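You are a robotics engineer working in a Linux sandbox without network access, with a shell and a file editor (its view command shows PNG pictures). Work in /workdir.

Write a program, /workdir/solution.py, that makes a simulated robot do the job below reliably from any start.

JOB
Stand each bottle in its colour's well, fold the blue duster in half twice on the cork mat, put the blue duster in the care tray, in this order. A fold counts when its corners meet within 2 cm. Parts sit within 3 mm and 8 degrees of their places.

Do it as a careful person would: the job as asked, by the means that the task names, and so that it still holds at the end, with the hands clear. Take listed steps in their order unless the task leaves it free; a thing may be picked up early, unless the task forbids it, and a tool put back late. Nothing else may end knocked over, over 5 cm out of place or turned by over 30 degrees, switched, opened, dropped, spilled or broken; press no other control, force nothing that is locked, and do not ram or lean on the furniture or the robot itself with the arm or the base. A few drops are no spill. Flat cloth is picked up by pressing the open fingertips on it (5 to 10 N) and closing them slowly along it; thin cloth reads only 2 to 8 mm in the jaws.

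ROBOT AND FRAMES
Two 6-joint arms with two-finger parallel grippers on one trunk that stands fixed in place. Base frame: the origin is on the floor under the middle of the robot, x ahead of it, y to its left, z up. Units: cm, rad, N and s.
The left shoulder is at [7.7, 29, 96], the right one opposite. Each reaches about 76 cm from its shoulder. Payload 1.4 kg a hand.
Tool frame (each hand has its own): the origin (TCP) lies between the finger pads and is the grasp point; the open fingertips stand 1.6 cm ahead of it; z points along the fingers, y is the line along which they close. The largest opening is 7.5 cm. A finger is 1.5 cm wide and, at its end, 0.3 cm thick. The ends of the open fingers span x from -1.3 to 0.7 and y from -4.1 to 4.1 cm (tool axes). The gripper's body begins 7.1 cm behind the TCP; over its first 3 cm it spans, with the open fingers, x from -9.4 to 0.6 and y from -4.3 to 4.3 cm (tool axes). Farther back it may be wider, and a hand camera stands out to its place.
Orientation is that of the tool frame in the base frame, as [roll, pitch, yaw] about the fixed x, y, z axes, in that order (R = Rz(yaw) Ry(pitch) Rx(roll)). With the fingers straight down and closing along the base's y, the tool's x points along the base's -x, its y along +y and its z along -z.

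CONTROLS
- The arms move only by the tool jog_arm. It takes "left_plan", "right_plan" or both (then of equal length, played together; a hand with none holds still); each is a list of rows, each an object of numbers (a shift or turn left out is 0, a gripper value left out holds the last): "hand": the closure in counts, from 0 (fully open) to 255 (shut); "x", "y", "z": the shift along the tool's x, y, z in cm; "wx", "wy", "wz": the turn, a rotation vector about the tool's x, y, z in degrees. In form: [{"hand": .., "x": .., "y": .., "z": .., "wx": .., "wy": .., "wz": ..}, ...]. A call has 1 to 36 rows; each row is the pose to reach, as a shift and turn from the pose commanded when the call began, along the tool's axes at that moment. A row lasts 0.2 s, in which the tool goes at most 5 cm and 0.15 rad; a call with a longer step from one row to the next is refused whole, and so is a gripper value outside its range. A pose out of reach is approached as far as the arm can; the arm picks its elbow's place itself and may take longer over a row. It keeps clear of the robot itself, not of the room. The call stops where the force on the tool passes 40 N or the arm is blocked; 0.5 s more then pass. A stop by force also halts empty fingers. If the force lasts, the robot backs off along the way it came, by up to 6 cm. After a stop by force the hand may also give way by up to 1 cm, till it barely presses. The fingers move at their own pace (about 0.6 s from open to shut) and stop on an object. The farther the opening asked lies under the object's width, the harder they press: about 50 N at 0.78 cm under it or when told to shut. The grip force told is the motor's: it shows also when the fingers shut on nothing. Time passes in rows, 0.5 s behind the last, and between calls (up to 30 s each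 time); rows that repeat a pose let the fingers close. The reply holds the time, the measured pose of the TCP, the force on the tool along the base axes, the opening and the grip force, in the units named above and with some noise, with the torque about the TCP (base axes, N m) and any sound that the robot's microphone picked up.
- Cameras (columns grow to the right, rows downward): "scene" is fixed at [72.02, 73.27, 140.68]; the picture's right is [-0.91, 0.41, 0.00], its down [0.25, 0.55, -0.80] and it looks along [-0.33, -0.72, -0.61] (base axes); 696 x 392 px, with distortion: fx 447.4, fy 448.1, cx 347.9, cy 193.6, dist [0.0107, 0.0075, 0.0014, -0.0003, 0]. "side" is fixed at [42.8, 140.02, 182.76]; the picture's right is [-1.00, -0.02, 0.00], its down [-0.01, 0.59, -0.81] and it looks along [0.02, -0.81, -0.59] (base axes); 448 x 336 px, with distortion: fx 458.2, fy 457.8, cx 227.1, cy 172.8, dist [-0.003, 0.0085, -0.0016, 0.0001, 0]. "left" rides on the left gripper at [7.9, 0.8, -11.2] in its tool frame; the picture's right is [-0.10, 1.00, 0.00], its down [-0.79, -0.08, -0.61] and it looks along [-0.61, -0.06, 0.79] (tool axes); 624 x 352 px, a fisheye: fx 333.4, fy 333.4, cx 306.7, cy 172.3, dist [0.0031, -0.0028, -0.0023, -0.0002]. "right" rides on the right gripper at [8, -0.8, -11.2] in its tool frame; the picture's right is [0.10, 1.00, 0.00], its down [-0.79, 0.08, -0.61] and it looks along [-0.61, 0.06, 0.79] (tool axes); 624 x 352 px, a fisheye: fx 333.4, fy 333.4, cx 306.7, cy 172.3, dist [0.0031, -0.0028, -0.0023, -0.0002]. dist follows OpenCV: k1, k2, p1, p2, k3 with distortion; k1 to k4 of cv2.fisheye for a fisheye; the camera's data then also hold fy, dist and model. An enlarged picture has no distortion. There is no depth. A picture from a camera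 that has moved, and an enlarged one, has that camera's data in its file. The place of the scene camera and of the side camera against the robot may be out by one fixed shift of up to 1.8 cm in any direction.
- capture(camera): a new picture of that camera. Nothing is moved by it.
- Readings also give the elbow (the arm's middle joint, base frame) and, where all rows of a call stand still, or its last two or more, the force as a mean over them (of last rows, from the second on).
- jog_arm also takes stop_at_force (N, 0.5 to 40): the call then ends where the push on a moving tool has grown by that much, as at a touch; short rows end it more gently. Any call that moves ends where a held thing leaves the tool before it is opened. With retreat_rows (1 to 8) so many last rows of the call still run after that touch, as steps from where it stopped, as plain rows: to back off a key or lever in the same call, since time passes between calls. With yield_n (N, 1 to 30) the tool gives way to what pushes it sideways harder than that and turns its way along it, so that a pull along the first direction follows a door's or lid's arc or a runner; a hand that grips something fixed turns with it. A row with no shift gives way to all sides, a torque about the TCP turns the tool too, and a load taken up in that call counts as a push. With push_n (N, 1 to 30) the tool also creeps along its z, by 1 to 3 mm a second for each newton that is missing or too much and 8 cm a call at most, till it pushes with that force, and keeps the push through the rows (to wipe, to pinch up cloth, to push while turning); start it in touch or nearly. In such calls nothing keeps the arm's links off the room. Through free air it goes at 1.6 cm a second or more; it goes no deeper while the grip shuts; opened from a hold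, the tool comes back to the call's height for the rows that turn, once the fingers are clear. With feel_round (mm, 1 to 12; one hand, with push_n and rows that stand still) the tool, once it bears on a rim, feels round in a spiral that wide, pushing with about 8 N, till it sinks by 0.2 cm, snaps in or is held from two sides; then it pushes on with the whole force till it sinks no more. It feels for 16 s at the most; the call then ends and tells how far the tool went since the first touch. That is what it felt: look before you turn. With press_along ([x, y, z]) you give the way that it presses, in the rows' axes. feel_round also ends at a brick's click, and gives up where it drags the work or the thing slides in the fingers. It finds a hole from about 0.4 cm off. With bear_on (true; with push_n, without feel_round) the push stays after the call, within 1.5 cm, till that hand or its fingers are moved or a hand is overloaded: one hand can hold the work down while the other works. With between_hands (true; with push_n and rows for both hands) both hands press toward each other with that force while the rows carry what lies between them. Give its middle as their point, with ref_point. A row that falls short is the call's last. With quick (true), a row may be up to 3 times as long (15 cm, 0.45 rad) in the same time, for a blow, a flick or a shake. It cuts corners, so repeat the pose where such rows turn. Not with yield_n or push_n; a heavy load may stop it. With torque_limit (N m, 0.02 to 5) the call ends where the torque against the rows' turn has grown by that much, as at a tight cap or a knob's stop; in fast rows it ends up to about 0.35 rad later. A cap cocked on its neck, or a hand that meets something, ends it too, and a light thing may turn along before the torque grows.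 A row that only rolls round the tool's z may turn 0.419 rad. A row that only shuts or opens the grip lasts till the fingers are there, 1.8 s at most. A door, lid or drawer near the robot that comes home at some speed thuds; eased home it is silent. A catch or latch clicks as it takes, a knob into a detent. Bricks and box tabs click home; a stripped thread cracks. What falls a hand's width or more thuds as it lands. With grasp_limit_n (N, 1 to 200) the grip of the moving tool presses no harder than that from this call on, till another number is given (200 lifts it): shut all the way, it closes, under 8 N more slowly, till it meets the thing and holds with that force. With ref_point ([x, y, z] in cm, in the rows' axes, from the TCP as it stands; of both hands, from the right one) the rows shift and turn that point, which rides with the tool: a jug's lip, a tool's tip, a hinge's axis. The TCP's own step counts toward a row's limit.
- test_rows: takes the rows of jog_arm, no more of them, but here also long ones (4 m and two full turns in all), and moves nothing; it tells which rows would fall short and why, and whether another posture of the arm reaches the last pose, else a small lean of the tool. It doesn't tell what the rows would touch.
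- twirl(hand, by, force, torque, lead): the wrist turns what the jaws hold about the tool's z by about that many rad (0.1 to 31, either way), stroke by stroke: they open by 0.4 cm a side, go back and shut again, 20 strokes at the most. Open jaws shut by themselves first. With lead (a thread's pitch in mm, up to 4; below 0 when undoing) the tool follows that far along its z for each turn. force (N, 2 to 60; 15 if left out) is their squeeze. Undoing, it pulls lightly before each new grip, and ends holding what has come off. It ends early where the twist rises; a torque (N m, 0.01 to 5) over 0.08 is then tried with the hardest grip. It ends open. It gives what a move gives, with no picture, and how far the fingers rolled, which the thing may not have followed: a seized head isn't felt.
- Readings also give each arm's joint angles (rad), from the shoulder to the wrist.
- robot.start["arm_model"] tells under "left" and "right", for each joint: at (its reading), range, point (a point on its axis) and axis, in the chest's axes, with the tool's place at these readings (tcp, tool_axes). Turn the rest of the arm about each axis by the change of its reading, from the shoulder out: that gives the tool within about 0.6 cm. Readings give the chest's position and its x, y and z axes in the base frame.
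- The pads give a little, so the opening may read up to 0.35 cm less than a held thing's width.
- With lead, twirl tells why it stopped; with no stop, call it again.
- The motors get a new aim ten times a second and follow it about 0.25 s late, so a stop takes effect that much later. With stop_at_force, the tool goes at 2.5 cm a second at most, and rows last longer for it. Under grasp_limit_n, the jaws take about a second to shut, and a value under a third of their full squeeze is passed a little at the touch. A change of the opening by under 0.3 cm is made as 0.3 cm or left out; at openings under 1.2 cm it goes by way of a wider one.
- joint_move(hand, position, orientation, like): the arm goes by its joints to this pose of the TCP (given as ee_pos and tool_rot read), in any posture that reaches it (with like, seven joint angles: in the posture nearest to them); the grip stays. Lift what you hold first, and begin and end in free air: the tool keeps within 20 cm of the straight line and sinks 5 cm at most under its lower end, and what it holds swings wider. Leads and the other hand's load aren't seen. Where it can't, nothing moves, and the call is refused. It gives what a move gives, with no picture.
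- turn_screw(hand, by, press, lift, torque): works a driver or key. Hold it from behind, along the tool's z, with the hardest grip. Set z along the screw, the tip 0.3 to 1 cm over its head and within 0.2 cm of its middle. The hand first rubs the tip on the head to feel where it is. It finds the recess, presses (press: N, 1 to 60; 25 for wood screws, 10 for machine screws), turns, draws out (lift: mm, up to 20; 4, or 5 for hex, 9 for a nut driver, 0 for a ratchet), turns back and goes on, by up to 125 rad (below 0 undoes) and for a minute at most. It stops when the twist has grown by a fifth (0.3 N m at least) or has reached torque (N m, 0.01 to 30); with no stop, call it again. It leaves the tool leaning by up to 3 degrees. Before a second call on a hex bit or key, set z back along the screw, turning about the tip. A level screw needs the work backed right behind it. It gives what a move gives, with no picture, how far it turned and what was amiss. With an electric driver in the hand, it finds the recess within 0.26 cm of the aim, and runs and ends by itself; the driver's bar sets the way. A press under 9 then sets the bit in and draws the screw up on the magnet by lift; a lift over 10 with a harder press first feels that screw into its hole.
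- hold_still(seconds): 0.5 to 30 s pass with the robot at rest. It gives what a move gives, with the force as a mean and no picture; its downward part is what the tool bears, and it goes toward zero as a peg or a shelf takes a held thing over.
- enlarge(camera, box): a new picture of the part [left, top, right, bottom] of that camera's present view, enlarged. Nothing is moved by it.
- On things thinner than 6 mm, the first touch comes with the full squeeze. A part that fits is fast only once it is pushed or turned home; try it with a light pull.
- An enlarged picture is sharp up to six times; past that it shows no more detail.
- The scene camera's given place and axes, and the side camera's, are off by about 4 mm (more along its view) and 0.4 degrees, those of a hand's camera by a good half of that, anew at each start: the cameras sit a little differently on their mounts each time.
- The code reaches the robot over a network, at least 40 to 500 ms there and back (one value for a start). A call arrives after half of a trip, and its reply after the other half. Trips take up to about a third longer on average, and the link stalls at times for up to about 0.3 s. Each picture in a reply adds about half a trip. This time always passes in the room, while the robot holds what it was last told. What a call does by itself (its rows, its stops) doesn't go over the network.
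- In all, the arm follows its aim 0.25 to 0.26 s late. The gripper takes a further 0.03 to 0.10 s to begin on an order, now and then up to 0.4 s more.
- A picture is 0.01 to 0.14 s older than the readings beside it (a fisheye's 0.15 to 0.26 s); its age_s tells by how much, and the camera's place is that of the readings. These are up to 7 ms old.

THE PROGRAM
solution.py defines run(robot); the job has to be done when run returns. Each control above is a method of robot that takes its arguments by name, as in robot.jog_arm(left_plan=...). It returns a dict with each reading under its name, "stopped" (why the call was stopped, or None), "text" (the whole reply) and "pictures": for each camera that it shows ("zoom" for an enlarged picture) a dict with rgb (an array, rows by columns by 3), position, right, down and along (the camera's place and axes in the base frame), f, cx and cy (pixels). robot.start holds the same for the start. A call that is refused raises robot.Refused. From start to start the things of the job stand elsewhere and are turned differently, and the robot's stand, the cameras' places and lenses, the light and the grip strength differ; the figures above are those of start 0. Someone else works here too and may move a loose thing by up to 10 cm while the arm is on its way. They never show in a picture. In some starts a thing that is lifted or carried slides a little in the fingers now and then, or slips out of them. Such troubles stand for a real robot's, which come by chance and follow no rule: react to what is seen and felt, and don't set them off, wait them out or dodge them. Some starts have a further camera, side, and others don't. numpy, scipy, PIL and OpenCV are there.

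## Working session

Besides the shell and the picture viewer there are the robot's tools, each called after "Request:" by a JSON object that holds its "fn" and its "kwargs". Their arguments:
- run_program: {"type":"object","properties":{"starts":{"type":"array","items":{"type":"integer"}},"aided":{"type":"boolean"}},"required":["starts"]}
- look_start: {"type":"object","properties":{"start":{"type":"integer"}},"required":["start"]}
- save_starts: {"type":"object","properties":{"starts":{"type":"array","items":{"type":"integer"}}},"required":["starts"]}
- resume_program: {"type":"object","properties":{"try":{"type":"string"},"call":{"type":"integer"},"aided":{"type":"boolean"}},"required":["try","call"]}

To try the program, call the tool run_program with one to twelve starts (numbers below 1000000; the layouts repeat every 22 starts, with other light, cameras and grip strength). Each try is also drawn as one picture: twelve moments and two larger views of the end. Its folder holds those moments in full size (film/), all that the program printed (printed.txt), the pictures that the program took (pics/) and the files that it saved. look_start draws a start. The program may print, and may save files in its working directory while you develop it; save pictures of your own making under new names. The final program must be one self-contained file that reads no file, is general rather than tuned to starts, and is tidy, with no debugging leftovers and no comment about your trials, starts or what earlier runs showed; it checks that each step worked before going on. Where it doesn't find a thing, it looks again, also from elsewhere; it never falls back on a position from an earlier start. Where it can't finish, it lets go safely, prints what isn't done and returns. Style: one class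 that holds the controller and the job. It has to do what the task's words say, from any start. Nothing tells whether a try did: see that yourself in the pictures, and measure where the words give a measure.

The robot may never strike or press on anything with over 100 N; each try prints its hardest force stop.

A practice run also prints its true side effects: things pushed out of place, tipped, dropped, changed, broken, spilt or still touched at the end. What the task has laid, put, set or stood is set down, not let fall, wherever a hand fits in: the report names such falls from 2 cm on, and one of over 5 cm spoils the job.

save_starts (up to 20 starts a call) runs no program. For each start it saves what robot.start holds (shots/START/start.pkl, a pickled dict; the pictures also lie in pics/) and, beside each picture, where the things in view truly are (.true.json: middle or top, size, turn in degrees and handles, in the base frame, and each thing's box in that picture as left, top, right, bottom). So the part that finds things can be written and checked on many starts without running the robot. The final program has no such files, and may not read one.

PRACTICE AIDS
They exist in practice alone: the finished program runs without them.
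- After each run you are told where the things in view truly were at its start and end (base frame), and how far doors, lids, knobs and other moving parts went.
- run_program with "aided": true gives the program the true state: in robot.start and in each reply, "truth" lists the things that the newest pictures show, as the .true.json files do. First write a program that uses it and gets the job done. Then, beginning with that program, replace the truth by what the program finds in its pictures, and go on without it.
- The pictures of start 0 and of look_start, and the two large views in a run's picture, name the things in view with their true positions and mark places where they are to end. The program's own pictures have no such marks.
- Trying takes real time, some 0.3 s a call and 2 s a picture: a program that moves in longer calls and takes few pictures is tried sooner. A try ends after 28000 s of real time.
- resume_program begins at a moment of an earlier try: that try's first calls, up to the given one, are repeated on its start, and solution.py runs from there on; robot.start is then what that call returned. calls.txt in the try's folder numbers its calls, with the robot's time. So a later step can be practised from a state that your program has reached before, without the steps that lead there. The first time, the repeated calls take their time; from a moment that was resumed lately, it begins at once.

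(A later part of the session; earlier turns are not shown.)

```bash
cd /workdir; cat src/00_head.py src/30_ctl.py
```

```text
"""Stand three bottles in their wells, fold the duster twice on the cork mat, put it in the tray.

Lengths are in cm and angles in rad unless a name says otherwise. All places are in a world
frame that is tied to the cork mat: its edges locate the fixed cameras and calibrate both arms.
"""
import itertools
import time
from types import SimpleNamespace

import cv2
import numpy as np
from scipy import ndimage
from scipy.optimize import least_squares
from scipy.spatial.transform import Rotation

HANDS = ("left", "right")
SIDES = {"left": 1, "right": -1}
UP = np.array([0.0, 0.0, 1.0])
AHEAD = np.array([1.0, 0.0])
DOWN = np.diag([-1.0, 1.0, -1.0])
SQUARE = np.array([[-0.5, -0.5], [0.5, -0.5], [0.5, 0.5], [-0.5, 0.5]])

# The gripper.
FULL_OPENING = 7.5
FINGERTIP = np.array([0.2, 0.0, 1.6])
STEADYING_TIME = 0.35  # s: a hand camera's picture is older than the readings
# Balls (x, y, z, radius in tool axes) that hold the hand behind its fingers, camera included.
HAND_BALLS = np.array([
    [-2, -2.2, -8.6, 2.7], [-2, 2.2, -8.6, 2.7], [-7, -2.2, -8.6, 2.7], [-7, 2.2, -8.6, 2.7],
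    [-4.4, 0, -12.5, 3.8], [-4.4, 0, -17, 4.2], [-9, 0, -17, 3.8],
    [1.5, 0, -12, 1.1], [3.5, 0, -12, 1.1], [5.5, 0, -12, 1.1], [8.2, 0, -11.7, 2.0]])
# The same for one finger, with y counted from its pad.
FINGER_BALLS = np.array([[0, 0.2, 0.9, 0.7], [-0.8, 0.4, -1, 1.1], [-1.8, 0.7, -3.2, 1.6],
                         [-2.5, 1.0, -5.6, 2.1], [-6, 1.0, -5.8, 2.0]])

# Balls at the corners by which the arms meet each other: in the axes of the tool, of the wrist's
# last and first link, and of the forearm.
TOOL_CORNERS = np.array([[-0.8, 3.6, 0.5, 0.5], [0, 5.3, -2.5, 0.5], [-1.4, 6.4, -8.8, 0.1],
                         [-5.1, 7.0, -6.2, 0.4], [-9.6, 5.8, -6.3, 0.5], [-9.2, 1.9, -9.9, 0.3],
                         [0, 1.4, -9.4, 0.4]])
ARM_CORNERS = (
    np.r_[TOOL_CORNERS, TOOL_CORNERS * [1, -1, 1, 1],
          [[-4.4, 0, -11.4, 1.7], [-4.7, 0, -15.9, 3], [1.4, 0, -12.3, 0.6], [5, 0, -12.8, 0.4],
           [9, 0, -12.2, 0.9]]],
    np.array([[-1.2, 0, -1.4, 2.9]]),
    np.array([[-7.1, 0, 0.5, 3.1], [-6.8, 0, -2.3, 3], [1.2, 0, -1.4, 2.5]]),
    np.array([[0.2, 0, 0.6, 4.8], [-0.4, 0, -3.5, 3.8], [-0.4, 0, -8.7, 2.5], [-0.9, 0, -13.8, 2.7],
              [0, 0, -19.7, 4], [0, 2.2, -24, 5], [0, -2.2, -24, 5]]))

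# How far out from a shoulder and how far up a hand camera meets the shelf and the arm's column.
SHELF_CORNER, COLUMN_CORNER = (12.0, -7.0), (8.0, 9.0)

HANDS_APART = 2.5
SPARE_MARGINS = np.array([0.1] * 6 + [0.15, 0.2, 0.2])
WRIST_GIVE = 0.001  # rad for each N cm on the wrist's pitch joint

# Sizes of the things of the job.
MAT_SIDE, MAT_THICKNESS = 42.0, 0.3
COLOURS = ("red", "yellow", "green")
BOTTLE_RADIUS, BOTTLE_HEIGHT, LABEL_SPAN = 1.78, 10.8, (2.5, 7.5)
CAP_RADIUS, CAP_SPAN, CAP_MIDDLE = 1.04, (8.95, 10.75), 9.85
RING_RADII = 2.07, 2.8
TRAY_SIZE, TRAY_HEIGHT, TRAY_FLOOR = np.array([29.6, 23.6]), 3.0, 0.6
BED_SIDE, WELLS_FROM_TRAY_MIDDLE, WELLS_FROM_TRAY_BED = 22.0, 11.6, 14.6

# How a bottle is handled: height of the grip on it, opening of the fingers, their force in N,
# the hand's distance for a last look, and the lift that clears the tray's rim.
BOTTLE_GRASP_HEIGHT, BOTTLE_OPENING, BOTTLE_GRIP, STAND_OFF, CARRY_HEIGHT = 5.8, 6.0, 40, 8.5, 4.0
FLATTEST_HOLD, LONGEST_SLIDE, SWING_HEIGHT = 0.8, 1.5, 13.0

# The duster's side, the cells of its map, and the push in N for a pinch.
DUSTER_SIDE, HALF_SIDE, SIZE_TOLERANCE, MAP_STEP = 29.7, 14.7, 1.2, 0.2
PINCH_FORCE = 7

# Ways of the fingertips that draw the hanging duster out: distances ahead and heights.
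DRAW_BY_EDGE = (-6, 27), (2, 21.5), (14, 10), (21, 4.5), (25, 3)
DRAW_BY_DIAGONAL = (-5, 21), (3, 16), (12, 7), (18, 3)
DRAW_BY_CORNER = (-3, 35), (6, 30), (18, 19), (25, 10)

# Spread of an arm's errors: joint offsets, sag of three joints, base shift, base turn,
# shift and turn of the hand camera on its mount.
ARM_SPREAD = np.r_[[0.035] * 6, [0.01] * 3, [2.0] * 3, [0.015] * 3, [0.2] * 3, [0.005] * 3]
CAMERA_SPREAD = np.r_[[1.0] * 3, [0.007] * 3]


class Unfinished(Exception):
    """A step of the job could not be done."""


class CareKitJob:
    """The controller of both arms and the job that they do."""

    def __init__(self, robot):
        self.robot = robot
        self.state = robot.start
        chest = np.array(self.state["chest position"])
        self.arms = {h: arm_geometry(self.state["arm_model"][h], chest) for h in HANDS}
        self.errors = {h: np.zeros(len(ARM_SPREAD)) for h in HANDS}
        self.edges_seen = {h: [] for h in HANDS}
        self.fixed = [name for name in robot.start["pictures"] if name not in HANDS]
        self.errors.update({name: np.zeros(6) for name in self.fixed})
        self.gains = {name: np.ones(3, np.float32) for name in self.errors}
        self.views = {name: self.make_view(name, picture)
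                      for name, picture in robot.start["pictures"].items()}
        self.mounts = {h: (self.views[h].given[0] - self.reading(h)[0]) @ self.reading(h)[1] for h in HANDS}
        self.mat = self.mat_yaw = self.bench = self.duster_place = None
        self.bottles, self.wells, self.seated, self.tray = {}, {}, set(), None
        self.dropped, self.lying, self.grip = set(), {}, None

    # ------------------------------------------------------------ cameras and calibration

    def make_view(self, name, picture):
        axes = np.array([picture[key] for key in ("right", "down", "along")], float).T
        view = SimpleNamespace(
            name=name, rgb=picture["rgb"] * self.gains[name],
            given=(np.array(picture["position"], float), Rotation.from_matrix(axes).as_matrix()),
            focal=np.array([picture["f"], picture.get("fy", picture["f"])]),
            centre=np.array([picture["cx"], picture["cy"]]),
            dist=np.array(picture.get("dist", np.zeros(5)), float),
            fisheye=picture.get("model") == "fisheye",
            tool=self.reading(name) if name in HANDS else None)
        return self.locate(view)

    def camera_pose(self, view, error):
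        position, axes = view.given
        if view.tool is None:
            return position + error[:3], turn(error[3:]) @ axes
        real = true_pose(self.arms[view.name], error, *view.tool)
        mount = view.tool[1].T
        return (real[0] + real[1] @ (mount @ (position - view.tool[0]) + error[15:18]),
                real[1] @ turn(error[18:]) @ mount @ axes)

    def locate(self, view):
        view.position, view.axes = self.camera_pose(view, self.errors[view.name])
        return view

    def mat_corners(self):
        return at_height(rectangle(self.mat, self.mat_yaw, MAT_SIDE), self.mat[2])

    def find_mat(self):
        """Search the fixed cameras' pictures for a cork square, then fit it and them exactly."""
        step, chest = 0.6, np.array(self.state["chest position"])
        grid = plane_grid(chest + [50, 0, 0], 66, step)
        cells = plane_grid(np.zeros(2), 0.62 * MAT_SIDE, step)
        best = -np.inf
        for z in chest[2] - np.arange(10, 36, 1.5):
            warm = sum(np.nan_to_num(np.clip(sample(
                warmth(self.views[name].rgb), project(self.views[name], at_height(grid, z))),
                0.02, 0.2) - 0.11) for name in self.fixed).astype(np.float32)
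            for yaw in np.radians(np.arange(-12, 13, 3)):
                depth = MAT_SIDE / 2 - abs(cells @ turn(UP * yaw)[:2, :2]).max(-1)
                template = np.sign(depth) * (abs(depth) < 2.5)
                score = cv2.filter2D(warm, -1, template.astype(np.float32))
                if score.max() > best:
                    best = score.max()
                    self.mat = at_height(grid.reshape(-1, 2)[score.argmax()], z)
                    self.mat_yaw = yaw
        for reach in (14, 6, 3):
            self.fit_mat(reach)
        self.bench, self.duster_place = self.mat[2] - MAT_THICKNESS, self.mat[:2]

    def balance(self, view):
        """Set a camera's colour gains so that the bench round the mat comes out mid grey."""
        corners = rectangle(self.mat, self.mat_yaw, MAT_SIDE + 4)
        band = np.linspace(corners, np.roll(corners, 1, 0), 40)
        values = np.nan_to_num(sample(view.rgb, project(view, at_height(band, self.bench))))
        values = values[(abs(warmth(values)) < 0.13) & (values.sum(-1) > 150)]
        if len(values) > 10:
            gain = (125 / np.median(values, 0)).astype(np.float32)
            self.gains[view.name] *= gain
            view.rgb *= gain

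    def look(self, name):
        """A new picture. One from a hand is taken once the arm has stopped swinging, and also
        refines that arm's calibration."""
        for _ in range(5):
            time.sleep(STEADYING_TIME * (name in HANDS))
            view = self.make_view(name, self.robot.capture(camera=name)["pictures"][name])
            if name not in HANDS:
                break
            if norm(view.tool[0] + view.tool[1] @ self.mounts[name] - view.given[0]) < 0.15:
                self.calibrate(view)
                break
            self.state = self.robot.hold_still(seconds=0.7)
        self.views[name] = view
        return view

    def look_closer(self, name, points):
        """An enlarged picture that holds these points, as far as the camera sees them."""
        size = self.views[name].rgb.shape[1::-1]
        pixels = project(self.views[name], points).reshape(-1, 2)
        low, high = np.clip([pixels.min(0), pixels.max(0)], 0, size)
        if (high - low).min() < 12:
            return self.look(name)
        reply = self.robot.enlarge(camera=name, box=[int(edge) for edge in (*low, *high)])
        return self.make_view(name, reply["pictures"]["zoom"])

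    def fit_mat(self, reach):
        middle, yaw = self.mat, self.mat_yaw
        seen = {name: mat_edge_rays(self.views[name], self.mat_corners(), reach)
                for name in self.fixed}
        seen = {name: edges for name, edges in seen.items() if edges}
        if not seen:
            raise Unfinished("the cork mat was not found")

        def misfit(x):
            parts = [x[4:] / np.tile(CAMERA_SPREAD, len(seen))]
            for error, (name, (rays, ends)) in zip(x[4:].reshape(-1, 6), seen.items()):
                moved = (ends - middle) @ turn(UP * x[3]).T + middle + x[:3]
                miss = edge_misfit(*self.camera_pose(self.views[name], error), rays, moved)
                parts.append(np.arcsinh(miss / 0.5))
            return np.concatenate(parts)

        start = np.concatenate([np.zeros(4)] + [self.errors[name] for name in seen])
        x = least_squares(misfit, start, x_scale="jac").x
        self.mat, self.mat_yaw = middle + x[:3], yaw + x[3]
        for error, name in zip(x[4:].reshape(-1, 6), seen):
            self.errors[name] = error
            self.locate(self.views[name])

    def calibrate(self, view):
        """Refine an arm's errors by the mat's edges in one more picture of its camera."""
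        hand, seen = view.name, self.edges_seen[view.name]

        def misfit(x, pictures):
            error = x * ARM_SPREAD
            return np.concatenate([x] + [
                np.arcsinh(edge_misfit(*self.camera_pose(v, error), *edges)) * 3 / len(edges[0]) ** 0.5
                for v, edges in pictures])

        seen[:] = seen[:4] + seen[4:][-6:]
        for reach in (36, 12, 4) if not seen else (16, 5) if len(seen) < 4 else (6,):
            edges = mat_edge_rays(view, self.mat_corners(), reach)
            if edges is None:
                return
            fit = least_squares(misfit, self.errors[hand] / ARM_SPREAD,
                                args=(seen + [(view, edges)],), max_nfev=12)
            self.errors[hand] = fit.x * ARM_SPREAD
            self.locate(view)
        seen.append((view, edges))

    # ------------------------------------------------------------ moving

    def reading(self, hand):
        return (np.array(self.state[hand + "_ee_pos"], float),
                Rotation.from_euler("xyz", self.state[hand + "_tool_rot"]).as_matrix())

    def pose(self, hand):
        return true_pose(self.arms[hand], self.errors[hand], *self.reading(hand))

    def opening(self, hand):
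        return self.state[hand + "_gripper_width"]

    def jog(self, plans, **options):
        self.state = self.robot.jog_arm(**{h + "_plan": rows for h, rows in plans.items()}, **options)
        return self.state["stopped"] or ("out of reach" if "out of reach" in self.state["text"] else None)

    def move(self, paths, speed=4.0, opening=None, **options):
        """Lead hands in step along straight lines through world poses, `speed` cm a row; they
        start and stop at half of that, to swing less.

        Returns why the robot stopped early, or None."""
        begin = {hand: self.reading(hand) for hand in paths}
        track = {hand: [begin[hand]] for hand in paths}
        stops = list(zip(*paths.values()))
        for goals in stops:
            legs = {}
            for hand, goal in zip(paths, goals):
                position, axes = read_pose(self.arms[hand], self.errors[hand], *goal)
                start = track[hand][-1]
                legs[hand] = start, position - start[0], turn_vector(start[1].T @ axes)
            count = int(max(max(norm(shift) / speed, norm(spin) / 0.14)
                            for _, shift, spin in legs.values())) + 1
            parts = np.unique([*range(1, count + 1), *[0.5] * (goals is stops[0]),
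                               *[count - 0.5] * (goals is stops[-1])]) / count
            for hand, (start, shift, spin) in legs.items():
                track[hand] += [(start[0] + shift * part, start[1] @ turn(spin * part)) for part in parts]
        for first in range(0, len(track[hand]) - 1, 36):
            plans = {}
            for hand, poses in track.items():
                origin, axes = poses[first]
                plans[hand] = [make_row(axes.T @ (p - origin), turn_vector(axes.T @ r), opening)
                               for p, r in poses[first + 1:first + 37]]
            if stopped := self.jog(plans, **options):
                return stopped
        return None

    def shift(self, hand, by, **options):
        position, axes = self.pose(hand)
        return self.move({hand: [(position + by, axes)]}, **options)

    def settle(self, goals, within=0.12):
        """Work off what the soft joints leave of the way to these poses."""
        for _ in range(4):
            off = {hand: [goal] for hand, goal in goals.items()
                   if norm(self.pose(hand)[0] - goal[0]) > within}
            if not off or self.move(off):
                return

    def set_fingers(self, hands, opening, **options):
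        return self.jog({hand: [make_row(opening=opening)] for hand in hands}, **options)

    def margins(self, hand, pose):
        """How far a world pose stays from the arm's limits and its camera from the robot's body."""
        arm, error = self.arms[hand], self.errors[hand]
        real = true_pose(arm, error, *pose)
        position, axes = 2 * pose[0] - real[0], pose[1] @ real[1].T @ pose[1]
        camera = position + axes @ HAND_BALLS[-1, :3] - arm.base
        shelf = max(camera[0] - SHELF_CORNER[0], camera[2] - SHELF_CORNER[1])
        column = max(norm(camera[:2]) - COLUMN_CORNER[0], camera[2] - COLUMN_CORNER[1])
        return np.append(inverse(arm, position, axes)[1], [shelf / 8, column / 8])

    def margin(self, hand, pose):
        return self.margins(hand, pose).min()

    def outward(self, hand, point):
        return bearing(point[:2] - self.arms[hand].base[:2])

    def reachable(self, hand, position, tilt=0.3, roll=0.0, heading=None):
        """The pose at this place whose lean is nearest to `tilt` and well within reach."""
        heading = self.outward(hand, position) if heading is None else heading
        poses = [(np.asarray(position, float), tool_axes(heading, lean, roll))
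                 for lean in sorted(np.arange(0, 1.7, 0.06), key=lambda lean: abs(lean - tilt))]
        return max(poses, key=lambda pose: min(self.margin(hand, pose), 0.14))

    def body(self, hand, pose, opening):
        """Centres and radii of balls that hold the fingers, the hand and the forearm."""
        finger = FINGER_BALLS + [0, opening / 2, 0, 0]
        balls = np.r_[finger, finger * [1, -1, 1, 1], HAND_BALLS]
        arm = self.arms[hand]
        points = forward(arm, inverse(arm, *pose)[0])[2]
        return (np.r_[pose[0] + balls[:, :3] @ pose[1].T, np.linspace(points[3], points[2], 5)],
                np.r_[balls[:, 3], [4.5] * 5])

    def ground(self, place):
        """The point under a place on the tray's floor, the mat or the bench."""
        if abs((place[:2] - self.mat[:2]) @ turn(UP * self.mat_yaw)[:2, :2]).max() < MAT_SIDE / 2:
            return at_height(place, self.mat[2])
        local = abs((place[:2] - self.tray.middle) @ turn(UP * self.tray.yaw)[:2, :2])
        return at_height(place, self.bench + TRAY_FLOOR * (local < TRAY_SIZE / 2).all())

    def past_rim(self, places):
        """How far places are inside the tray's bed (above 0) or outside the tray (below 0)."""
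        axes = turn(UP * self.tray.yaw)[:2, :2]
        inside = BED_SIDE / 2 - abs((places[..., :2] - self.tray.bed) @ axes).max(-1)
        outside = abs((places[..., :2] - self.tray.middle) @ axes) - TRAY_SIZE / 2
        return np.maximum(inside, 0) - norm(np.maximum(outside, 0))

    def clearance(self, centres, radii, ignore=None):
        """Least gap between balls and the bench, the tray and the bottles."""
        gaps = [centres[:, 2] - self.bench]
        if self.tray is not None:
            past = self.past_rim(centres)
            gaps += [np.hypot(past, np.maximum(gaps[0] - TRAY_HEIGHT, 0)), gaps[0] - TRAY_FLOOR * (past > 0)]
        for colour, foot in self.bottles.items():
            if colour != ignore:
                aside, above = norm(centres[:, :2] - foot[:2]), centres[:, 2] - foot[2]
                for radius, top in ((BOTTLE_RADIUS, CAP_SPAN[0]), (CAP_RADIUS, CAP_SPAN[1])):
                    gaps.append(norm(np.maximum(np.c_[aside - radius, above - top], 0)))
        return (np.min(gaps, 0) - radii).min()

    def gaps(self, poses):
        """Gaps between the arms at these poses; a hand without one stays where it is."""
        return gaps_between(*(arm_corners(self.arms[hand], *(poses.get(hand) or self.pose(hand)))
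                              for hand in HANDS))

    def stances_for(self, places, wishes, start=None, level=()):
        """Stances near to those wished that put hands' fingertips at each of these sets of points,
        within reach and clear of each other and the room, and what they lack of that.

        A hand without a point stays where it is. A `level` one has both fingertips equally high."""
        hands = list(places[0])
        still = {hand: self.pose(hand) for hand in HANDS if hand not in hands}

        def misfit(x):
            stances, soft, hard = dict(zip(hands, x.reshape(-1, 3))), [], []
            for hand, stance in stances.items():
                soft += [*(stance - wishes[hand]) * [1, 1, 1 + (hand in level)],
                         20 * (hand in level) * stance_axes(stance)[2, 1]]
            for tips in places:
                poses = {hand: self.tip_pose(tips[hand], stances[hand]) for hand in hands}
                for hand, (position, axes) in poses.items():
                    hard += [*(25 * (SPARE_MARGINS - self.margins(hand, (position, axes)))),
                             1.2 - self.clearance(position + HAND_BALLS[:, :3] @ axes.T, HAND_BALLS[:, 3])]
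                hard += list(HANDS_APART - self.gaps(poses | still))
            return np.r_[soft, np.maximum(hard, 0)]

        def descend(x):
            fit = least_squares(lambda change: misfit(x + change), 0 * x, x_scale=0.3, ftol=1e-3, max_nfev=30)
            return fit.cost, x + fit.x, fit.fun

        guesses = [[start[hand]] if start else
                   [wishes[hand] + np.r_[lean * direction(self.outward(hand, tip)), 0] for lean in (0, 0.7)]
                   for hand, tip in places[0].items()]
        _, best, misfits = min((descend(np.concatenate(guess)) for guess in itertools.product(*guesses)),
                               key=lambda fit: fit[0])
        return dict(zip(hands, best.reshape(-1, 3))), misfits[4 * len(hands):].max()

    @staticmethod
    def tip_pose(tip, stance):
        axes = stance_axes(stance)
        return tip - axes @ FINGERTIP, axes

    def tip(self, hand):
        position, axes = self.pose(hand)
        return position + axes @ FINGERTIP

    def stance(self, hand):
        position, axes = self.pose(hand)
        stance, outward = stance_of(axes), self.outward(hand, position)
        return np.r_[stance[:2], outward + wrap(stance[2] - outward)]

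    def lead(self, ways, wishes=None, speed=3.5, **options):
        """Lead fingertips in step along straight lines through points, while the hands turn
        evenly into the stances wished."""
        if not ways:
            return None
        first = {hand: self.stance(hand) for hand in ways}
        wishes = wishes or {hand: upright(stance[2]) for hand, stance in first.items()}
        points = np.array([[self.tip(hand), *way] for hand, way in ways.items()])
        turns = max(norm(wishes[hand] - first[hand]) for hand in ways)
        lengths = norm(np.diff(points, axis=1)).max(0) + 0.01
        counts = (lengths * max(1 / 7, turns / lengths.sum() / 0.5)).astype(int) + 1
        steps = np.concatenate([np.linspace(points[:, k], points[:, k + 1], count + 1)[1:]
                                for k, count in enumerate(counts)])
        stances, paths = first, {hand: [] for hand in ways}
        for k, step in enumerate(steps):
            left = 1 - (k + 1) / len(steps)
            tips = dict(zip(ways, step))
            stances = self.stances_for([tips], {h: wishes[h] + left * (first[h] - wishes[h]) for h in ways},
                                       stances)[0]
            for hand in ways:
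                paths[hand].append(self.tip_pose(tips[hand], stances[hand]))
        return self.move(paths, speed=speed, **options)

    def joint_path(self, hand, goal, paces):
        """Poses along a turn of all joints, arched upward as far as the way needs. With `paces`
        under 1 the arm swings and the wrist rolls early, over 1 late."""
        def room(pose):
            return min(self.clearance(*self.body(hand, pose, 5)), 3 + 8 * self.margins(hand, pose)[-2:].min())

        arm, start = self.arms[hand], self.pose(hand)
        first, last = inverse(arm, *start)[0], inverse(arm, *goal)[0]
        parts = np.linspace(0, 1, 13)[1:-1]
        enough, paths = min(3.0, room(start), room(goal)) - 0.3, []
        for lift in (0, 0.12, 0.25, 0.4, 0.55):
            joints = first + parts[:, None] ** np.r_[paces[0], [1] * 4, paces[1]] * (last - first)
            joints[:, 1] -= lift * np.sin(np.pi * parts) ** 0.5
            path = [forward(arm, angles)[:2] for angles in joints]
            paths.append((min(map(room, path)), path))
            if paths[-1][0] > enough:
                break
        return max(paths, key=lambda option: option[0])[1] + [goal]

    def travel(self, goals, opening=None):
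        """Move hands through free air to these poses, past each other."""
        options = []
        for paces in itertools.product((1, 3, 0.4), (1, 0.3, 3)):
            paths = {hand: self.joint_path(hand, goal, paces) for hand, goal in goals.items()}
            gaps = [self.gaps(dict(zip(paths, poses))).min() for poses in zip(*paths.values())]
            options.append((min(gaps), paces, paths))
            if min(gaps) > min(HANDS_APART, gaps[0], gaps[-1]) - 0.3:
                break
        _, paces, paths = max(options, key=lambda option: option[0])
        length = max(norm(self.pose(h)[0] - goal[0]) + 30 * norm(turn_vector(self.pose(h)[1].T @ goal[1]))
                     for h, goal in goals.items())
        every = 2 if length > 60 or paces != (1, 1) else 3 if length > 20 else 6
        return self.move({hand: path[every - 1::every] for hand, path in paths.items()},
                         speed=4.8, opening=opening)

    def lookout(self, hand, heading, out=22.0, height=23.0):
        """A pose near the shoulder from which the hand's camera overlooks the bench."""
        place = self.arms[hand].base[:2] + out * direction(heading)
        return self.reachable(hand, at_height(place, self.bench + height), 0.0)

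    def get_bearings(self):
        """Find the mat and calibrate the cameras and the arms by it."""
        self.find_mat()
        for hand in HANDS:
            self.calibrate(self.views[hand])
        for view in self.views.values():
            self.balance(view)
        toward = {hand: self.outward(hand, self.mat) for hand in HANDS}
        for left, right in (((toward["left"] - 0.2, 33, 17), (toward["right"] - 0.25, 36, 21)),
                            ((toward["left"] + 0.3, 22, 23), (toward["right"] - 0.5, 22, 23))):
            self.travel({"left": self.lookout("left", *left), "right": self.lookout("right", *right)})
            for hand in HANDS:
                self.look(hand)

    def note(self, *values):
        pass
```

```bash
cd /workdir; cat src/50_duster.py src/20_outline.py; cat dev/b.py dev/harness.py
```

```text
    # ------------------------------------------------------------ seeing the duster

    def duster_votes(self, view, grid):
        """For cells on the mat's plane: 1 where a view shows the duster, -1 where it shows none."""
        rgb = np.nan_to_num(sample(view.rgb, project(view, at_height(grid, self.mat[2] + 0.1))))
        warm, light = warmth(rgb), rgb.sum(-1)
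        inside = MAT_SIDE / 2 - abs((grid - self.mat[:2]) @ turn(UP * self.mat_yaw)[:2, :2]).max(-1)
        bare = np.where(inside > 0.3, warm > 0.06, (warm > -0.07) & (light > 220) & (light < 560))
        return (warm < -0.08).astype(np.float32) - bare

    def look_at_duster(self, hands=("left",)):
        """Map the duster from the fixed cameras and these hands' cameras."""
        grid = plane_grid(self.duster_place, 34, MAP_STEP)
        around = at_height(rectangle(self.duster_place, 0, 50), self.mat[2])
        views = [self.look_closer(name, around) for name in self.fixed]
        views += [self.look(hand) for hand in hands]
        votes = np.array([self.duster_votes(view, grid) for view in views])
        mask = ndimage.binary_opening((votes.max(0) > 0) & (votes.min(0) >= 0), iterations=2)
        parts, count = ndimage.label(mask)
        if count == 0:
            return None
        mask = ndimage.binary_fill_holes(parts == 1 + np.bincount(parts[mask])[1:].argmax())
        return make_map(grid, mask, ~votes.any(0), views)

    def overlook(self, hand, point):
        """A pose from which a hand's camera sees the place past its own fingers."""
        base = self.arms[hand].base[:2]
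        place = base + unit(point - base) * np.clip(norm(point - base) - 19, 20, 42)
        place[1] = min(place[1], -8) if hand == "right" else max(place[1], 12)
        return self.reachable(hand, at_height(place, self.mat[2] + 29), 0.2)

    def survey_duster(self, keeper=None):
        """Stand back and map the duster; look from elsewhere too where a part is hidden.

        The `keeper` is a hand that goes on holding it."""
        free = [hand for hand in HANDS if hand != keeper]
        for attempt, hands in enumerate((free[:1], free[:1], free)):
            place = self.work_place() + [6, DUSTER_SIDE / 2] if keeper else self.duster_place
            self.travel({hand: self.overlook(hand, place) if hand in hands
                         else self.lookout(hand, 0.1) for hand in free}, FULL_OPENING)
            duster = self.look_at_duster(hands)
            if duster is not None:
                self.duster_place = duster.middle
                if keeper or duster.hidden < 3 or attempt == 2:
                    return duster
        raise Unfinished("the duster was not found")

    def shift_seen(self, hand, duster, point, sight):
        """How far a hand's camera sees the duster's outline, within `sight` of a point, off the
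        map's; or None if the duster isn't there any more."""
        view, flat, reach = self.look(hand), box_of(duster).filled > 0.95, 6
        missing = (self.duster_votes(view, duster.grid)[duster.mask] < 0).mean()
        votes = self.duster_votes(view, plane_grid(point, sight, MAP_STEP))
        depth = duster.depth_at(plane_grid(point, sight + reach * MAP_STEP, MAP_STEP))
        match = cv2.matchTemplate(np.sign(depth).astype(np.float32), votes, cv2.TM_CCORR)
        depth = depth[reach:-reach, reach:-reach]
        misfit = (abs(votes).sum() - match) / 2 / (abs(votes[abs(depth) < 0.5]).sum() + 1)
        shifts = -plane_grid(np.zeros(2), reach * MAP_STEP, MAP_STEP)
        best = (misfit + 0.04 * norm(shifts) ** 2).argmin()
        self.note("seen", hand, shifts.reshape(-1, 2)[best], misfit.flat[best], misfit[reach, reach], missing)
        if flat and missing > 0.08:
            return None
        if misfit.flat[best] < 0.45:
            return shifts.reshape(-1, 2)[best]
        return np.zeros(2) if (votes[depth > 0] < 0).mean() < 0.2 and misfit.flat[best] < 3 - 2 * flat else None

    # ------------------------------------------------------------ pinching the duster

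    def on_mat(self, place, height=0.0):
        return at_height(place, self.mat[2] + height)

    def pinch_stances(self, spots, holding=()):
        """The stances in which hands pinch at their spots, or None if there are none. A hand
        that is `holding` the duster keeps its fingertips in place and leans to make room."""
        places = [{hand: self.tip(hand) for hand in holding} for _ in range(2)]
        wishes = {hand: self.stance(hand) for hand in holding}
        for hand, spot in spots.items():
            outward = self.outward(hand, spot.anchor)
            facing = outward + wrap(bearing(spot.inward) + np.pi / 2 - outward, np.pi)
            places[0][hand] = self.on_mat(spot.anchor - spot.inward * spot.slide * spot.width / 2, 1.5)
            places[1][hand] = self.on_mat(spot.anchor + 0.5 * direction(outward), -0.5)
            wishes[hand] = upright(facing if spot.facing is None else spot.facing)
        stances, lack = self.stances_for(places, wishes, level=spots)
        self.note("stances", {h: np.degrees(v).round() for h, v in stances.items()}, lack, *[np.degrees(wishes[h][2]) for h in spots])
        fit = all(norm(stances[hand][:2]) < 1.05 and abs(stances[hand][2] - wishes[hand][2]) < 0.85
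                  for hand in spots)
        return stances if fit and lack < 0.9 else None

    def hover(self, places, height, stances):
        """Poses that hold hands' fingertips over places on the mat."""
        return {hand: self.tip_pose(self.on_mat(place, height), stances[hand])
                for hand, place in places.items()}

    def press(self, hand, spot):
        """Bear on the duster and shut the fingers; in a scoop, the outer one does the sliding
        and is kept lower by the thickness of the layers.

        The wrist is turned against the give that the push causes in it."""
        (position, axes), tip, arm = self.pose(hand), self.tip(hand), self.arms[hand]
        wrist = forward(arm, inverse(arm, position, axes)[0])[2][3]
        hinge = at_height(across(direction(self.outward(hand, wrist))), 0)
        spin = -WRIST_GIVE * spot.push * (np.cross(tip - wrist, UP) @ hinge) * hinge
        swing, down = np.cross(spin, position - wrist), (self.mat[2] - 0.8 - tip[2]) * UP
        closing = at_height(unit(axes[:2, 1]) * np.sign(axes[:2, 1] @ spot.inward), 0)

        def row(sunk, braced, opening):
            tilt = turn(np.cross(closing, UP) * np.arcsin(spot.step / max(opening, 2.2)) * min(2 * sunk, 1))
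            still = tip + closing * spot.slide * spot.width / 2 + max(spot.step, 0) * UP
            moved = still - tilt @ (tip - position + closing * spot.slide * opening / 2) - position
            return make_row((moved + down * sunk + swing * braced) @ axes,
                            turn_vector(turn(spin * braced) @ tilt) @ axes, opening)

        rows = [row(sunk, braced, spot.width)
                for sunk, braced in ((0.25, 0), (0.5, 0), (0.75, 0.1), (1, 0.5), *[(1, 1)] * 4)]
        rows += [row(1, 1, opening)
                 for opening in np.linspace(spot.width, spot.end, int(abs(spot.width - spot.end) / 0.55) + 1)[1:]]
        self.jog({hand: rows}, push_n=spot.push, press_along=(-UP @ axes).tolist(), grasp_limit_n=200)
        if not spot.end:
            self.set_fingers([hand], 0)
        return swing, spin

    def ease_up(self, braces, height):
        """Take back the push and the wrists' turn of a pinch, and lift by about this height."""
        plans = {}
        for hand, (swing, spin) in braces.items():
            axes = self.pose(hand)[1]
            plans[hand] = [make_row(part * ((height + 2) * UP - swing) @ axes, -part * spin @ axes)
                           for part in (0.33, 0.67, 1)]
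        self.jog(plans)

    def pinch(self, spots, stances, duster, lift=2.5):
        """Pinch the duster at a spot for each hand and lift it a little. Tells whether all hold it."""
        for hand in stances.keys() - spots.keys():
            if norm(stances[hand] - self.stance(hand)) > 0.05:
                self.move({hand: [self.tip_pose(self.tip(hand), stances[hand])]})
        places = {}
        for hand, spot in spots.items():
            closing = unit(stance_axes(stances[hand])[:2, 1])
            places[hand] = spot.anchor - closing * np.sign(closing @ spot.inward) * spot.slide * spot.width / 2
        above = self.stances_for([{hand: self.on_mat(places[hand], 7) for hand in spots}], stances, stances)[0]
        self.travel(self.hover(places, 7, above), max(spot.width for spot in spots.values()))
        for hand, spot in spots.items():
            shift = self.shift_seen(hand, duster, places[hand], spot.sight)
            if shift is None or norm(self.tip(hand)[:2] - places[hand]) > 4:
                return False
            places[hand] += shift
        for height in (2.0, 0.9):
            self.move({hand: [pose] for hand, pose in self.hover(places, height, stances).items()}, speed=2.5)
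        if any(norm(self.tip(hand) - self.on_mat(places[hand])) > 3.5 for hand in spots):
            return False
        braces = {}
        for hand, spot in spots.items():
            self.note("tip off", hand, self.tip(hand) - self.on_mat(places[hand]), self.stance(hand))
            braces[hand] = self.press(hand, spot)
            self.note("pressed", hand, self.tip(hand) - self.on_mat(spot.anchor))
        self.ease_up(braces, lift)
        self.note("lifted", *[self.opening(hand) for hand in spots], *[self.tip(h) - self.on_mat(p.anchor) for h, p in spots.items()])
        return self.holds_duster(*spots)

    def try_pinch(self, spots, duster, lift=2.5, holding=()):
        stances = self.pinch_stances(spots, holding)
        self.planned(duster, spots)
        return stances is not None and self.pinch(spots, stances, duster, lift)

    def holds_duster(self, *hands):
        return all(0.06 < self.opening(hand) < 2.5 for hand in hands)

    def sweep(self, lanes, way, path, wishes, speed=2.5):
        """Lead fingertips side by side along a way, through distances from their lanes' starts
        and heights over the mat."""
        return self.lead({hand: [self.on_mat(start + distance * way, height) for distance, height in path]
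                          for hand, start in lanes.items()}, wishes, speed)

    def release(self, wipes, opening=2.5):
        """Open hands, stroke the tips that they held flat by these shifts, and lift them clear."""
        stances = {hand: self.stance(hand) for hand in wipes}
        self.set_fingers(wipes, opening)
        self.lead({hand: [self.tip(hand) + at_height(wipe, 0), self.tip(hand) + at_height(1.2 * wipe, 6)]
                   for hand, wipe in wipes.items()}, stances, speed=2.5)

    def let_go(self, hands):
        """Set down what these hands may hold of the duster, open them and lift them clear."""
        holders = [hand for hand in hands if self.holds_duster(hand)]
        self.sweep({hand: self.tip(hand)[:2] for hand in holders}, AHEAD, [(0, 1.5)], None)
        if low := [hand for hand in hands if self.tip(hand)[2] < self.mat[2] + 5]:
            self.release({hand: 2 * AHEAD * (hand in holders) for hand in low}, 4.5)

# ---------------------------------------------------------------- the duster's outline

def make_map(grid, mask, unseen, views):
    """The duster seen from above: its area, outline and the corners of that outline."""
    depth = MAP_STEP * ndimage.gaussian_filter(
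        ndimage.distance_transform_edt(mask) - ndimage.distance_transform_edt(~mask), 1)

    def depth_at(points):
        cells = np.moveaxis((points - grid[0, 0])[..., ::-1] / MAP_STEP, -1, 0)
        return ndimage.map_coordinates(depth, cells.reshape(2, -1), order=1,
                                       mode="nearest").reshape(cells.shape[1:])

    contour = max(cv2.findContours(mask.astype(np.uint8), cv2.RETR_EXTERNAL,
                                   cv2.CHAIN_APPROX_NONE)[0], key=len)
    outline = grid[0, 0] + MAP_STEP * contour[::-1, 0]
    ahead, behind = (np.roll(outline, steps, 0) - outline for steps in (-11, 11))
    angles = np.arctan2((across(ahead) * behind).sum(1), (ahead * behind).sum(1)) % (2 * np.pi)
    angles = ndimage.gaussian_filter1d(angles, 1.5, mode="wrap")
    sharpest = angles == ndimage.minimum_filter1d(angles, 21, mode="wrap")
    hidden = unseen & (abs(depth + 0.7) < 0.25)
    cut_off = ndimage.uniform_filter(1.0 * hidden, 15)[contour[::-1, 0, 1], contour[::-1, 0, 0]] > 0.06
    return SimpleNamespace(
        grid=grid, mask=mask, views=views, depth_at=depth_at, outline=outline, angles=angles,
        tips=np.flatnonzero(sharpest & (angles < 2.6) & ~cut_off), middle=grid[mask].mean(0),
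        area=mask.sum() * MAP_STEP ** 2, hidden=hidden.sum() * MAP_STEP ** 2 / 0.5)


def scoop(rim, inward, bite=3.25, width=4.2, facing=None, step=0.0, end=0.0):
    """A pinch at the rim: one finger holds the cloth down, the other comes from the bare mat.

    For several layers that one is kept lower by `step`. With an `end` wider than `width` it
    strokes outward instead."""
    return SimpleNamespace(anchor=rim + bite * inward, inward=inward, width=width, end=end, facing=facing,
                           slide=1.0, step=step, push=PINCH_FORCE - (step > 0), sight=5)


def ridge(place, along, width=4.5, facing=None, sight=17):
    """A pinch inside the outline: both fingers slide, and push up a ridge between them."""
    return SimpleNamespace(anchor=place, inward=across(along), width=width, end=0.0, facing=facing,
                           slide=0.0, step=0.0, push=PINCH_FORCE, sight=sight)


def spot_at_tip(duster, tip, bite):
    """A pinch along the middle of a tip of the outline."""
    point = duster.outline[tip]
    inward = unit(duster.grid[duster.mask & (norm(duster.grid - point) < 5)].mean(0) - point)
    return scoop(point, inward, bite, bite + 1.2)


def tips_by(duster, cost):
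    """The tips of the outline, in the order of a cost of their places and of their bluntness."""
    costs = cost(duster.outline[duster.tips]) + 4 * np.maximum(duster.angles[duster.tips] - 1.8, 0)
    return [tip for tip_cost, tip in sorted(zip(costs, duster.tips)) if tip_cost < costs.min() + 6]


def box_of(duster):
    """The rectangle round the duster: its sides' ways and lengths, how well it is filled, and a
    function that gives its points by their shares of the way ahead and to the left."""
    angle = wrap(np.radians(cv2.minAreaRect(duster.outline.astype(np.float32))[2]), np.pi / 2)
    ways = np.array([direction(angle), across(direction(angle))])
    low, high = np.percentile(duster.outline @ ways.T, [8, 92], axis=0)
    return SimpleNamespace(ahead=ways[0], left=ways[1], size=high - low,
                           filled=duster.area / np.prod(high - low),
                           at=lambda *shares: (low + shares * (high - low)) @ ways)


def shortfall(duster, box, shares):
    """How far the outline stays behind a corner of its box, and the way in from that corner."""
    inward = unit(np.array([box.ahead, box.left]).T @ (0.5 - np.array(shares)))
    return ((duster.outline - box.at(*shares)) @ inward).min(), inward


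def folds_shown(box):
    """How many neat folds in half a box round the duster tells of, or None."""
    for folds, size in ((0, [DUSTER_SIDE - 0.2] * 2), (1, [HALF_SIDE, DUSTER_SIDE]), (2, [HALF_SIDE] * 2)):
        if box.filled > 0.955 and (abs(box.size - size) < SIZE_TOLERANCE).all():
            return folds
    return None
import sys; sys.path.insert(0,'/workdir/dev')
from harness import *
BASE=dict(bite0=2.6,bite=2.2,short=.9,stop=-1.,lean=.9,from_end=10.5,bite2=1.5,lift=4.,lift_lean=.2,depth=2.5,skim=.7,rise=1.,end_lean=.75,beyond=.6,end_height=2.,
  part2=.5,turn='flip',part3=.55,bite3=1.5,end3=6.,wipe3=1.5,until=400)
ORDER=[110,111,112,113,114,115,116,117,118,119,120,131]
def variant(st):
    v=dict(BASE); i=ORDER.index(st)
    v.update([dict(),dict(lift=5.5,lift_lean=0.),dict(lift=3.,lift_lean=.3)][i%3])
    v.update(turn=['flip','drag'][i%2])
    return v
def run(robot):
    j=Dev(Spy(robot)); st=start_no(); j.rounds=18; j.v=variant(st); j.note('VARIANT',{k:x for k,x in j.v.items() if x!=BASE[k]})
    def f():
        j.get_bearings()
        try: j.stand_bottles()
        except Unfinished as e: j.note('BOTTLES',str(e)); return
        j.fold_and_stow_duster()
    guarded(j,f)
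import sys,pickle,time,traceback,os; sys.path.insert(0,'/workdir/dev')
from job import *
np.set_printoptions(precision=2,suppress=True,linewidth=200)
def fmt(v):
    if isinstance(v,(float,np.floating)): return f'{v:.2f}'
    if isinstance(v,dict): return '{'+', '.join(f'{k}: {fmt(x)}' for k,x in v.items())+'}'
    if isinstance(v,(tuple,list)): return '('+', '.join(fmt(x) for x in v)+')'
    return str(v)
class Spy:
    def __init__(s,robot,n=0):
        s.r=robot; s.start=robot.start; s.Refused=robot.Refused; s.n=n; s.truth={}; s.f=open('log.txt','w'); s.t=0; s.see(robot.start); s.calls=[('start',{},{k:v for k,v in robot.start.items() if k!='pictures'})]
    def see(s,rep):
        for t in rep.get('truth') or []: s.truth[t['name']]=dict(s.truth.get(t['name'],{}),**t,n=s.n)
    def __getattr__(s,name):
        def call(**k):
            s.n+=1
            rep=getattr(s.r,name)(**k); s.see(rep); s.t=rep.get('t',s.t)
            s.calls.append((name,k,{a:b for a,b in rep.items() if a!='pictures'}))
            if name in('capture','enlarge'): s.f.write(f"  #{s.n} {name} {k['camera']}\n")
            else:
                hs=[h for h in HANDS if h+'_plan' in k or k.get('hand')==h] or HANDS
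                o={a:b for a,b in k.items() if not a.endswith('_plan') and a!='press_along'}
                s.f.write(f"  #{s.n} t{rep.get('t')} {name} n={len(k.get(hs[0]+'_plan',[]))} {o or ''} "+' | '.join(f"{h[0]} {rep[h+'_ee_pos']} F{rep[h+'_contact_force']} w{rep[h+'_gripper_width']}" for h in hs)+(f" STOP {rep['stopped']}" if rep.get('stopped') else '')+''.join(' SHORT '+l[:5]+l[l.find('(row'):][:110] for l in rep['text'].split('\n') if 'out of reach' in l)+''.join(' LEANT '+l[:150] for l in rep['text'].split('\n') if 'leant' in l)+''.join(' SND '+l for l in rep['text'].split('\n') if 'sound' in l.lower() or 'hear' in l.lower())+'\n')
            s.f.flush(); return rep
        return call
class Dev(CareKitJob):
    def note(s,*v):
        s.robot.f.write(' '.join(fmt(x) for x in v)+'\n'); s.robot.f.flush()
    def T(s,name,key='centre'):
        return np.array(s.robot.truth[name][key],float)+s.off
    def get_bearings(s):
        super().get_bearings()
        s.off=s.mat-np.array(s.robot.truth['cork mat']['top']) if 'cork mat' in s.robot.truth else np.zeros(3)
    def corners(s,say=True):
        t=s.robot.truth['blue duster']; k=np.array(t['own_corners'])+s.off
        if say: s.note('TRUE corners',(k-s.mat).round(1).tolist(),'open',t.get('lies_open'),'top',t.get('top_z'),'sides',norm(k-np.roll(k,-1,0)).round(1),'n',t['n'])
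        return k
    def look_at_duster(s,*a,**k):
        m=super().look_at_duster(*a,**k)
        if m is not None and 'blue duster' in s.robot.truth:
            s.note('MAP',s.robot.n,'area',m.area,'hidden',m.hidden); s.dump_map(m,s.corners())
        elif m is not None: s.note('MAP',s.robot.n,'area',m.area,'hidden',m.hidden); s.dump_map(m,None)
        return m
    def dump_map(s,m,k):
        tops=[np.nan_to_num(sample(v.rgb,project(v,at_height(plane_grid(m.grid[170,170],34,.1),s.mat[2]+.1)))).clip(0,255).astype(np.uint8) for v in m.views]
        s.last_map=f'map{s.robot.n:03d}.pkl'
        pickle.dump(dict(mask=np.packbits(m.mask),unseen=np.packbits(m.mask),shape=m.mask.shape,mat=np.r_[m.grid[170,170],s.mat[2]],corners=k,cams=[(v.name,v.position) for v in m.views],tops=[cv2.imencode('.jpg',t,[1,95])[1] for t in tops],truth=s.robot.truth.get('blue duster')),open(f'map{s.robot.n:03d}.pkl','wb'))
    def planned(s,m,spots):
        d=pickle.load(open(s.last_map,'rb')); d['spots']={**d.get('spots',{}),**{h:dict(vars(p),place=p.anchor-p.inward*p.width/2) for h,p in spots.items()}}; pickle.dump(d,open(s.last_map,'wb'))
    def grips(s,tag,hands):
        if 'blue duster' not in s.robot.truth: return
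        k=s.corners(False)
        s.note(tag,*[f"{h} w{s.opening(h)} corner{norm(k-s.tip(h)).argmin()} d{norm(k-s.tip(h)).min():.1f}" for h in hands])
    def pinch(s,spots,*a,**k):
        ok=super().pinch(spots,*a,**k); s.note('PINCH',ok,*[f'{h} w{s.opening(h)}' for h in spots]); return ok
    def snap(s,name='scene',hands=HANDS,drop=36):
        p=np.array([s.tip(h) for h in hands]); s.look_closer(name,np.r_[p+[0,5,5],p+[0,-5,5],p+[0,5,-drop],p+[0,-5,-drop]])
    def hang(s,*a):
        r=super().hang(*a); s.grips('HUNG span %.1f'%r,a[0]); return r
    def stage(s,name,cam='scene',at=None,size=MAT_SIDE):
        at=s.tray.bed if name in('in3','done3') else at
        s.look_closer(cam,at_height(rectangle(s.mat if at is None else at,0,size),s.mat[2]))
        s.note('STAGE',name,s.robot.n,*[(s.tip(h)-s.mat).round(1) for h in HANDS])
        if 'blue duster' in s.robot.truth: s.spread4(name)
    def short(s,box,shares,short,tag):
        if 'blue duster' not in s.robot.truth: return
        k=s.corners(False); c=box.at(*shares); j=norm(k[:,:2]-c).argmin(); o=k[(j+2)%4]; sg=np.array(shares)*2-1
        d=(c-k[j,:2])@np.array([box.ahead,box.left]).T*sg
        s.note('CURL','NF'[shares[0]]+'RL'[shares[1]],f'c{j}',tag,'seen',short,'true',d.round(1),'z',k[j,2]-s.mat[2],'diag',norm((k[j]-o)[:2]))
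    def spread4(s,tag):
        k=s.corners(False); iu=np.triu_indices(4,1); d=norm(k[:,None,:2]-k[None,:,:2]); d3=norm(k[:,None]-k[None])
        s.note('EXP',tag,(k-s.mat).round(1).tolist(),'d',np.sort(d[iu]).round(1),'3D',np.sort(d3[iu]).round(1)[[1,5]])
    def save(s,tag=''):
        d={k:v for k,v in s.__dict__.items() if k!='robot' and not callable(v)}
        d=pickle.loads(pickle.dumps(d))
        for v in list(d['views'].values()): v.rgb=v.rgb.astype(np.float16)
        for l in d['edges_seen'].values():
            for v,e in l:
                if not any(v is w for w in d['views'].values()): v.rgb=None
        d['state']={k:v for k,v in d['state'].items() if k!='pictures'}
        pickle.dump((d,s.robot.n,s.robot.truth),open(f'ck{s.robot.n}{tag}.pkl','wb')); s.note('CHECKPOINT',s.robot.n,tag)
def restore(cls,fn,robot=None):
    d,n,truth=pickle.load(open(fn,'rb')); j=cls.__new__(cls); j.__dict__.update(d)
    for v in j.views.values(): v.rgb=v.rgb.astype(np.float32)
    if not hasattr(j,'mounts'): j.mounts={h:(j.views[h].given[0]-j.views[h].tool[0])@j.views[h].tool[1] for h in HANDS}
    if robot is not None: j.robot=Spy(robot,n); j.robot.truth={**truth,**j.robot.truth}; j.state=robot.start if 'left_ee_pos' in robot.start else j.state
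    else: j.robot=SimpleNamespace(truth=truth,f=sys.stdout,n=n)
    return j
def guarded(job,f):
    t=time.time()
    try: f(); job.note('END ok',job.robot.t,time.time()-t)
    except Exception: job.note(traceback.format_exc()); print(traceback.format_exc()[-70:])
    pickle.dump(job.robot.calls,open('calls.pkl','wb'))

def resume(cls,robot,table):
    st=int(os.getcwd().split('start')[-1].split('_')[0]); return restore(cls,'/workdir/runs/'+table[st],robot)

def start_no(): return int(os.getcwd().split('start')[-1].split('_')[0])

def pop():
    q=open('/workdir/queue.txt').read().strip().split('\n'); open('/workdir/queue.txt','w').write('\n'.join(q[1:])+'\n'); return eval(q[0])

def close(j,h,tag,size=5):
    p=j.tip(h); ax=j.pose(h)[1]; j.views[h].tool=j.reading(h)
    pic=j.robot.enlarge(camera=h,box=[200,90,420,214]) if h=='left' else j.robot.enlarge(camera=h,box=[196,90,416,214])
    k=j.corners(False); d=k-p; near=np.argsort(norm(d)); near=[i for i in near if norm(d[i])<7]
    u=unit(ax[:2,1]); j.note('STAGE',tag,'w',j.opening(h),'tip',(p-j.mat).round(1),*[f'c{i} y{d[i,:2]@u:.1f} x{d[i,:2]@across(u):.1f} z{k[i,2]-j.mat[2]:.1f}' for i in sorted(near)])
```

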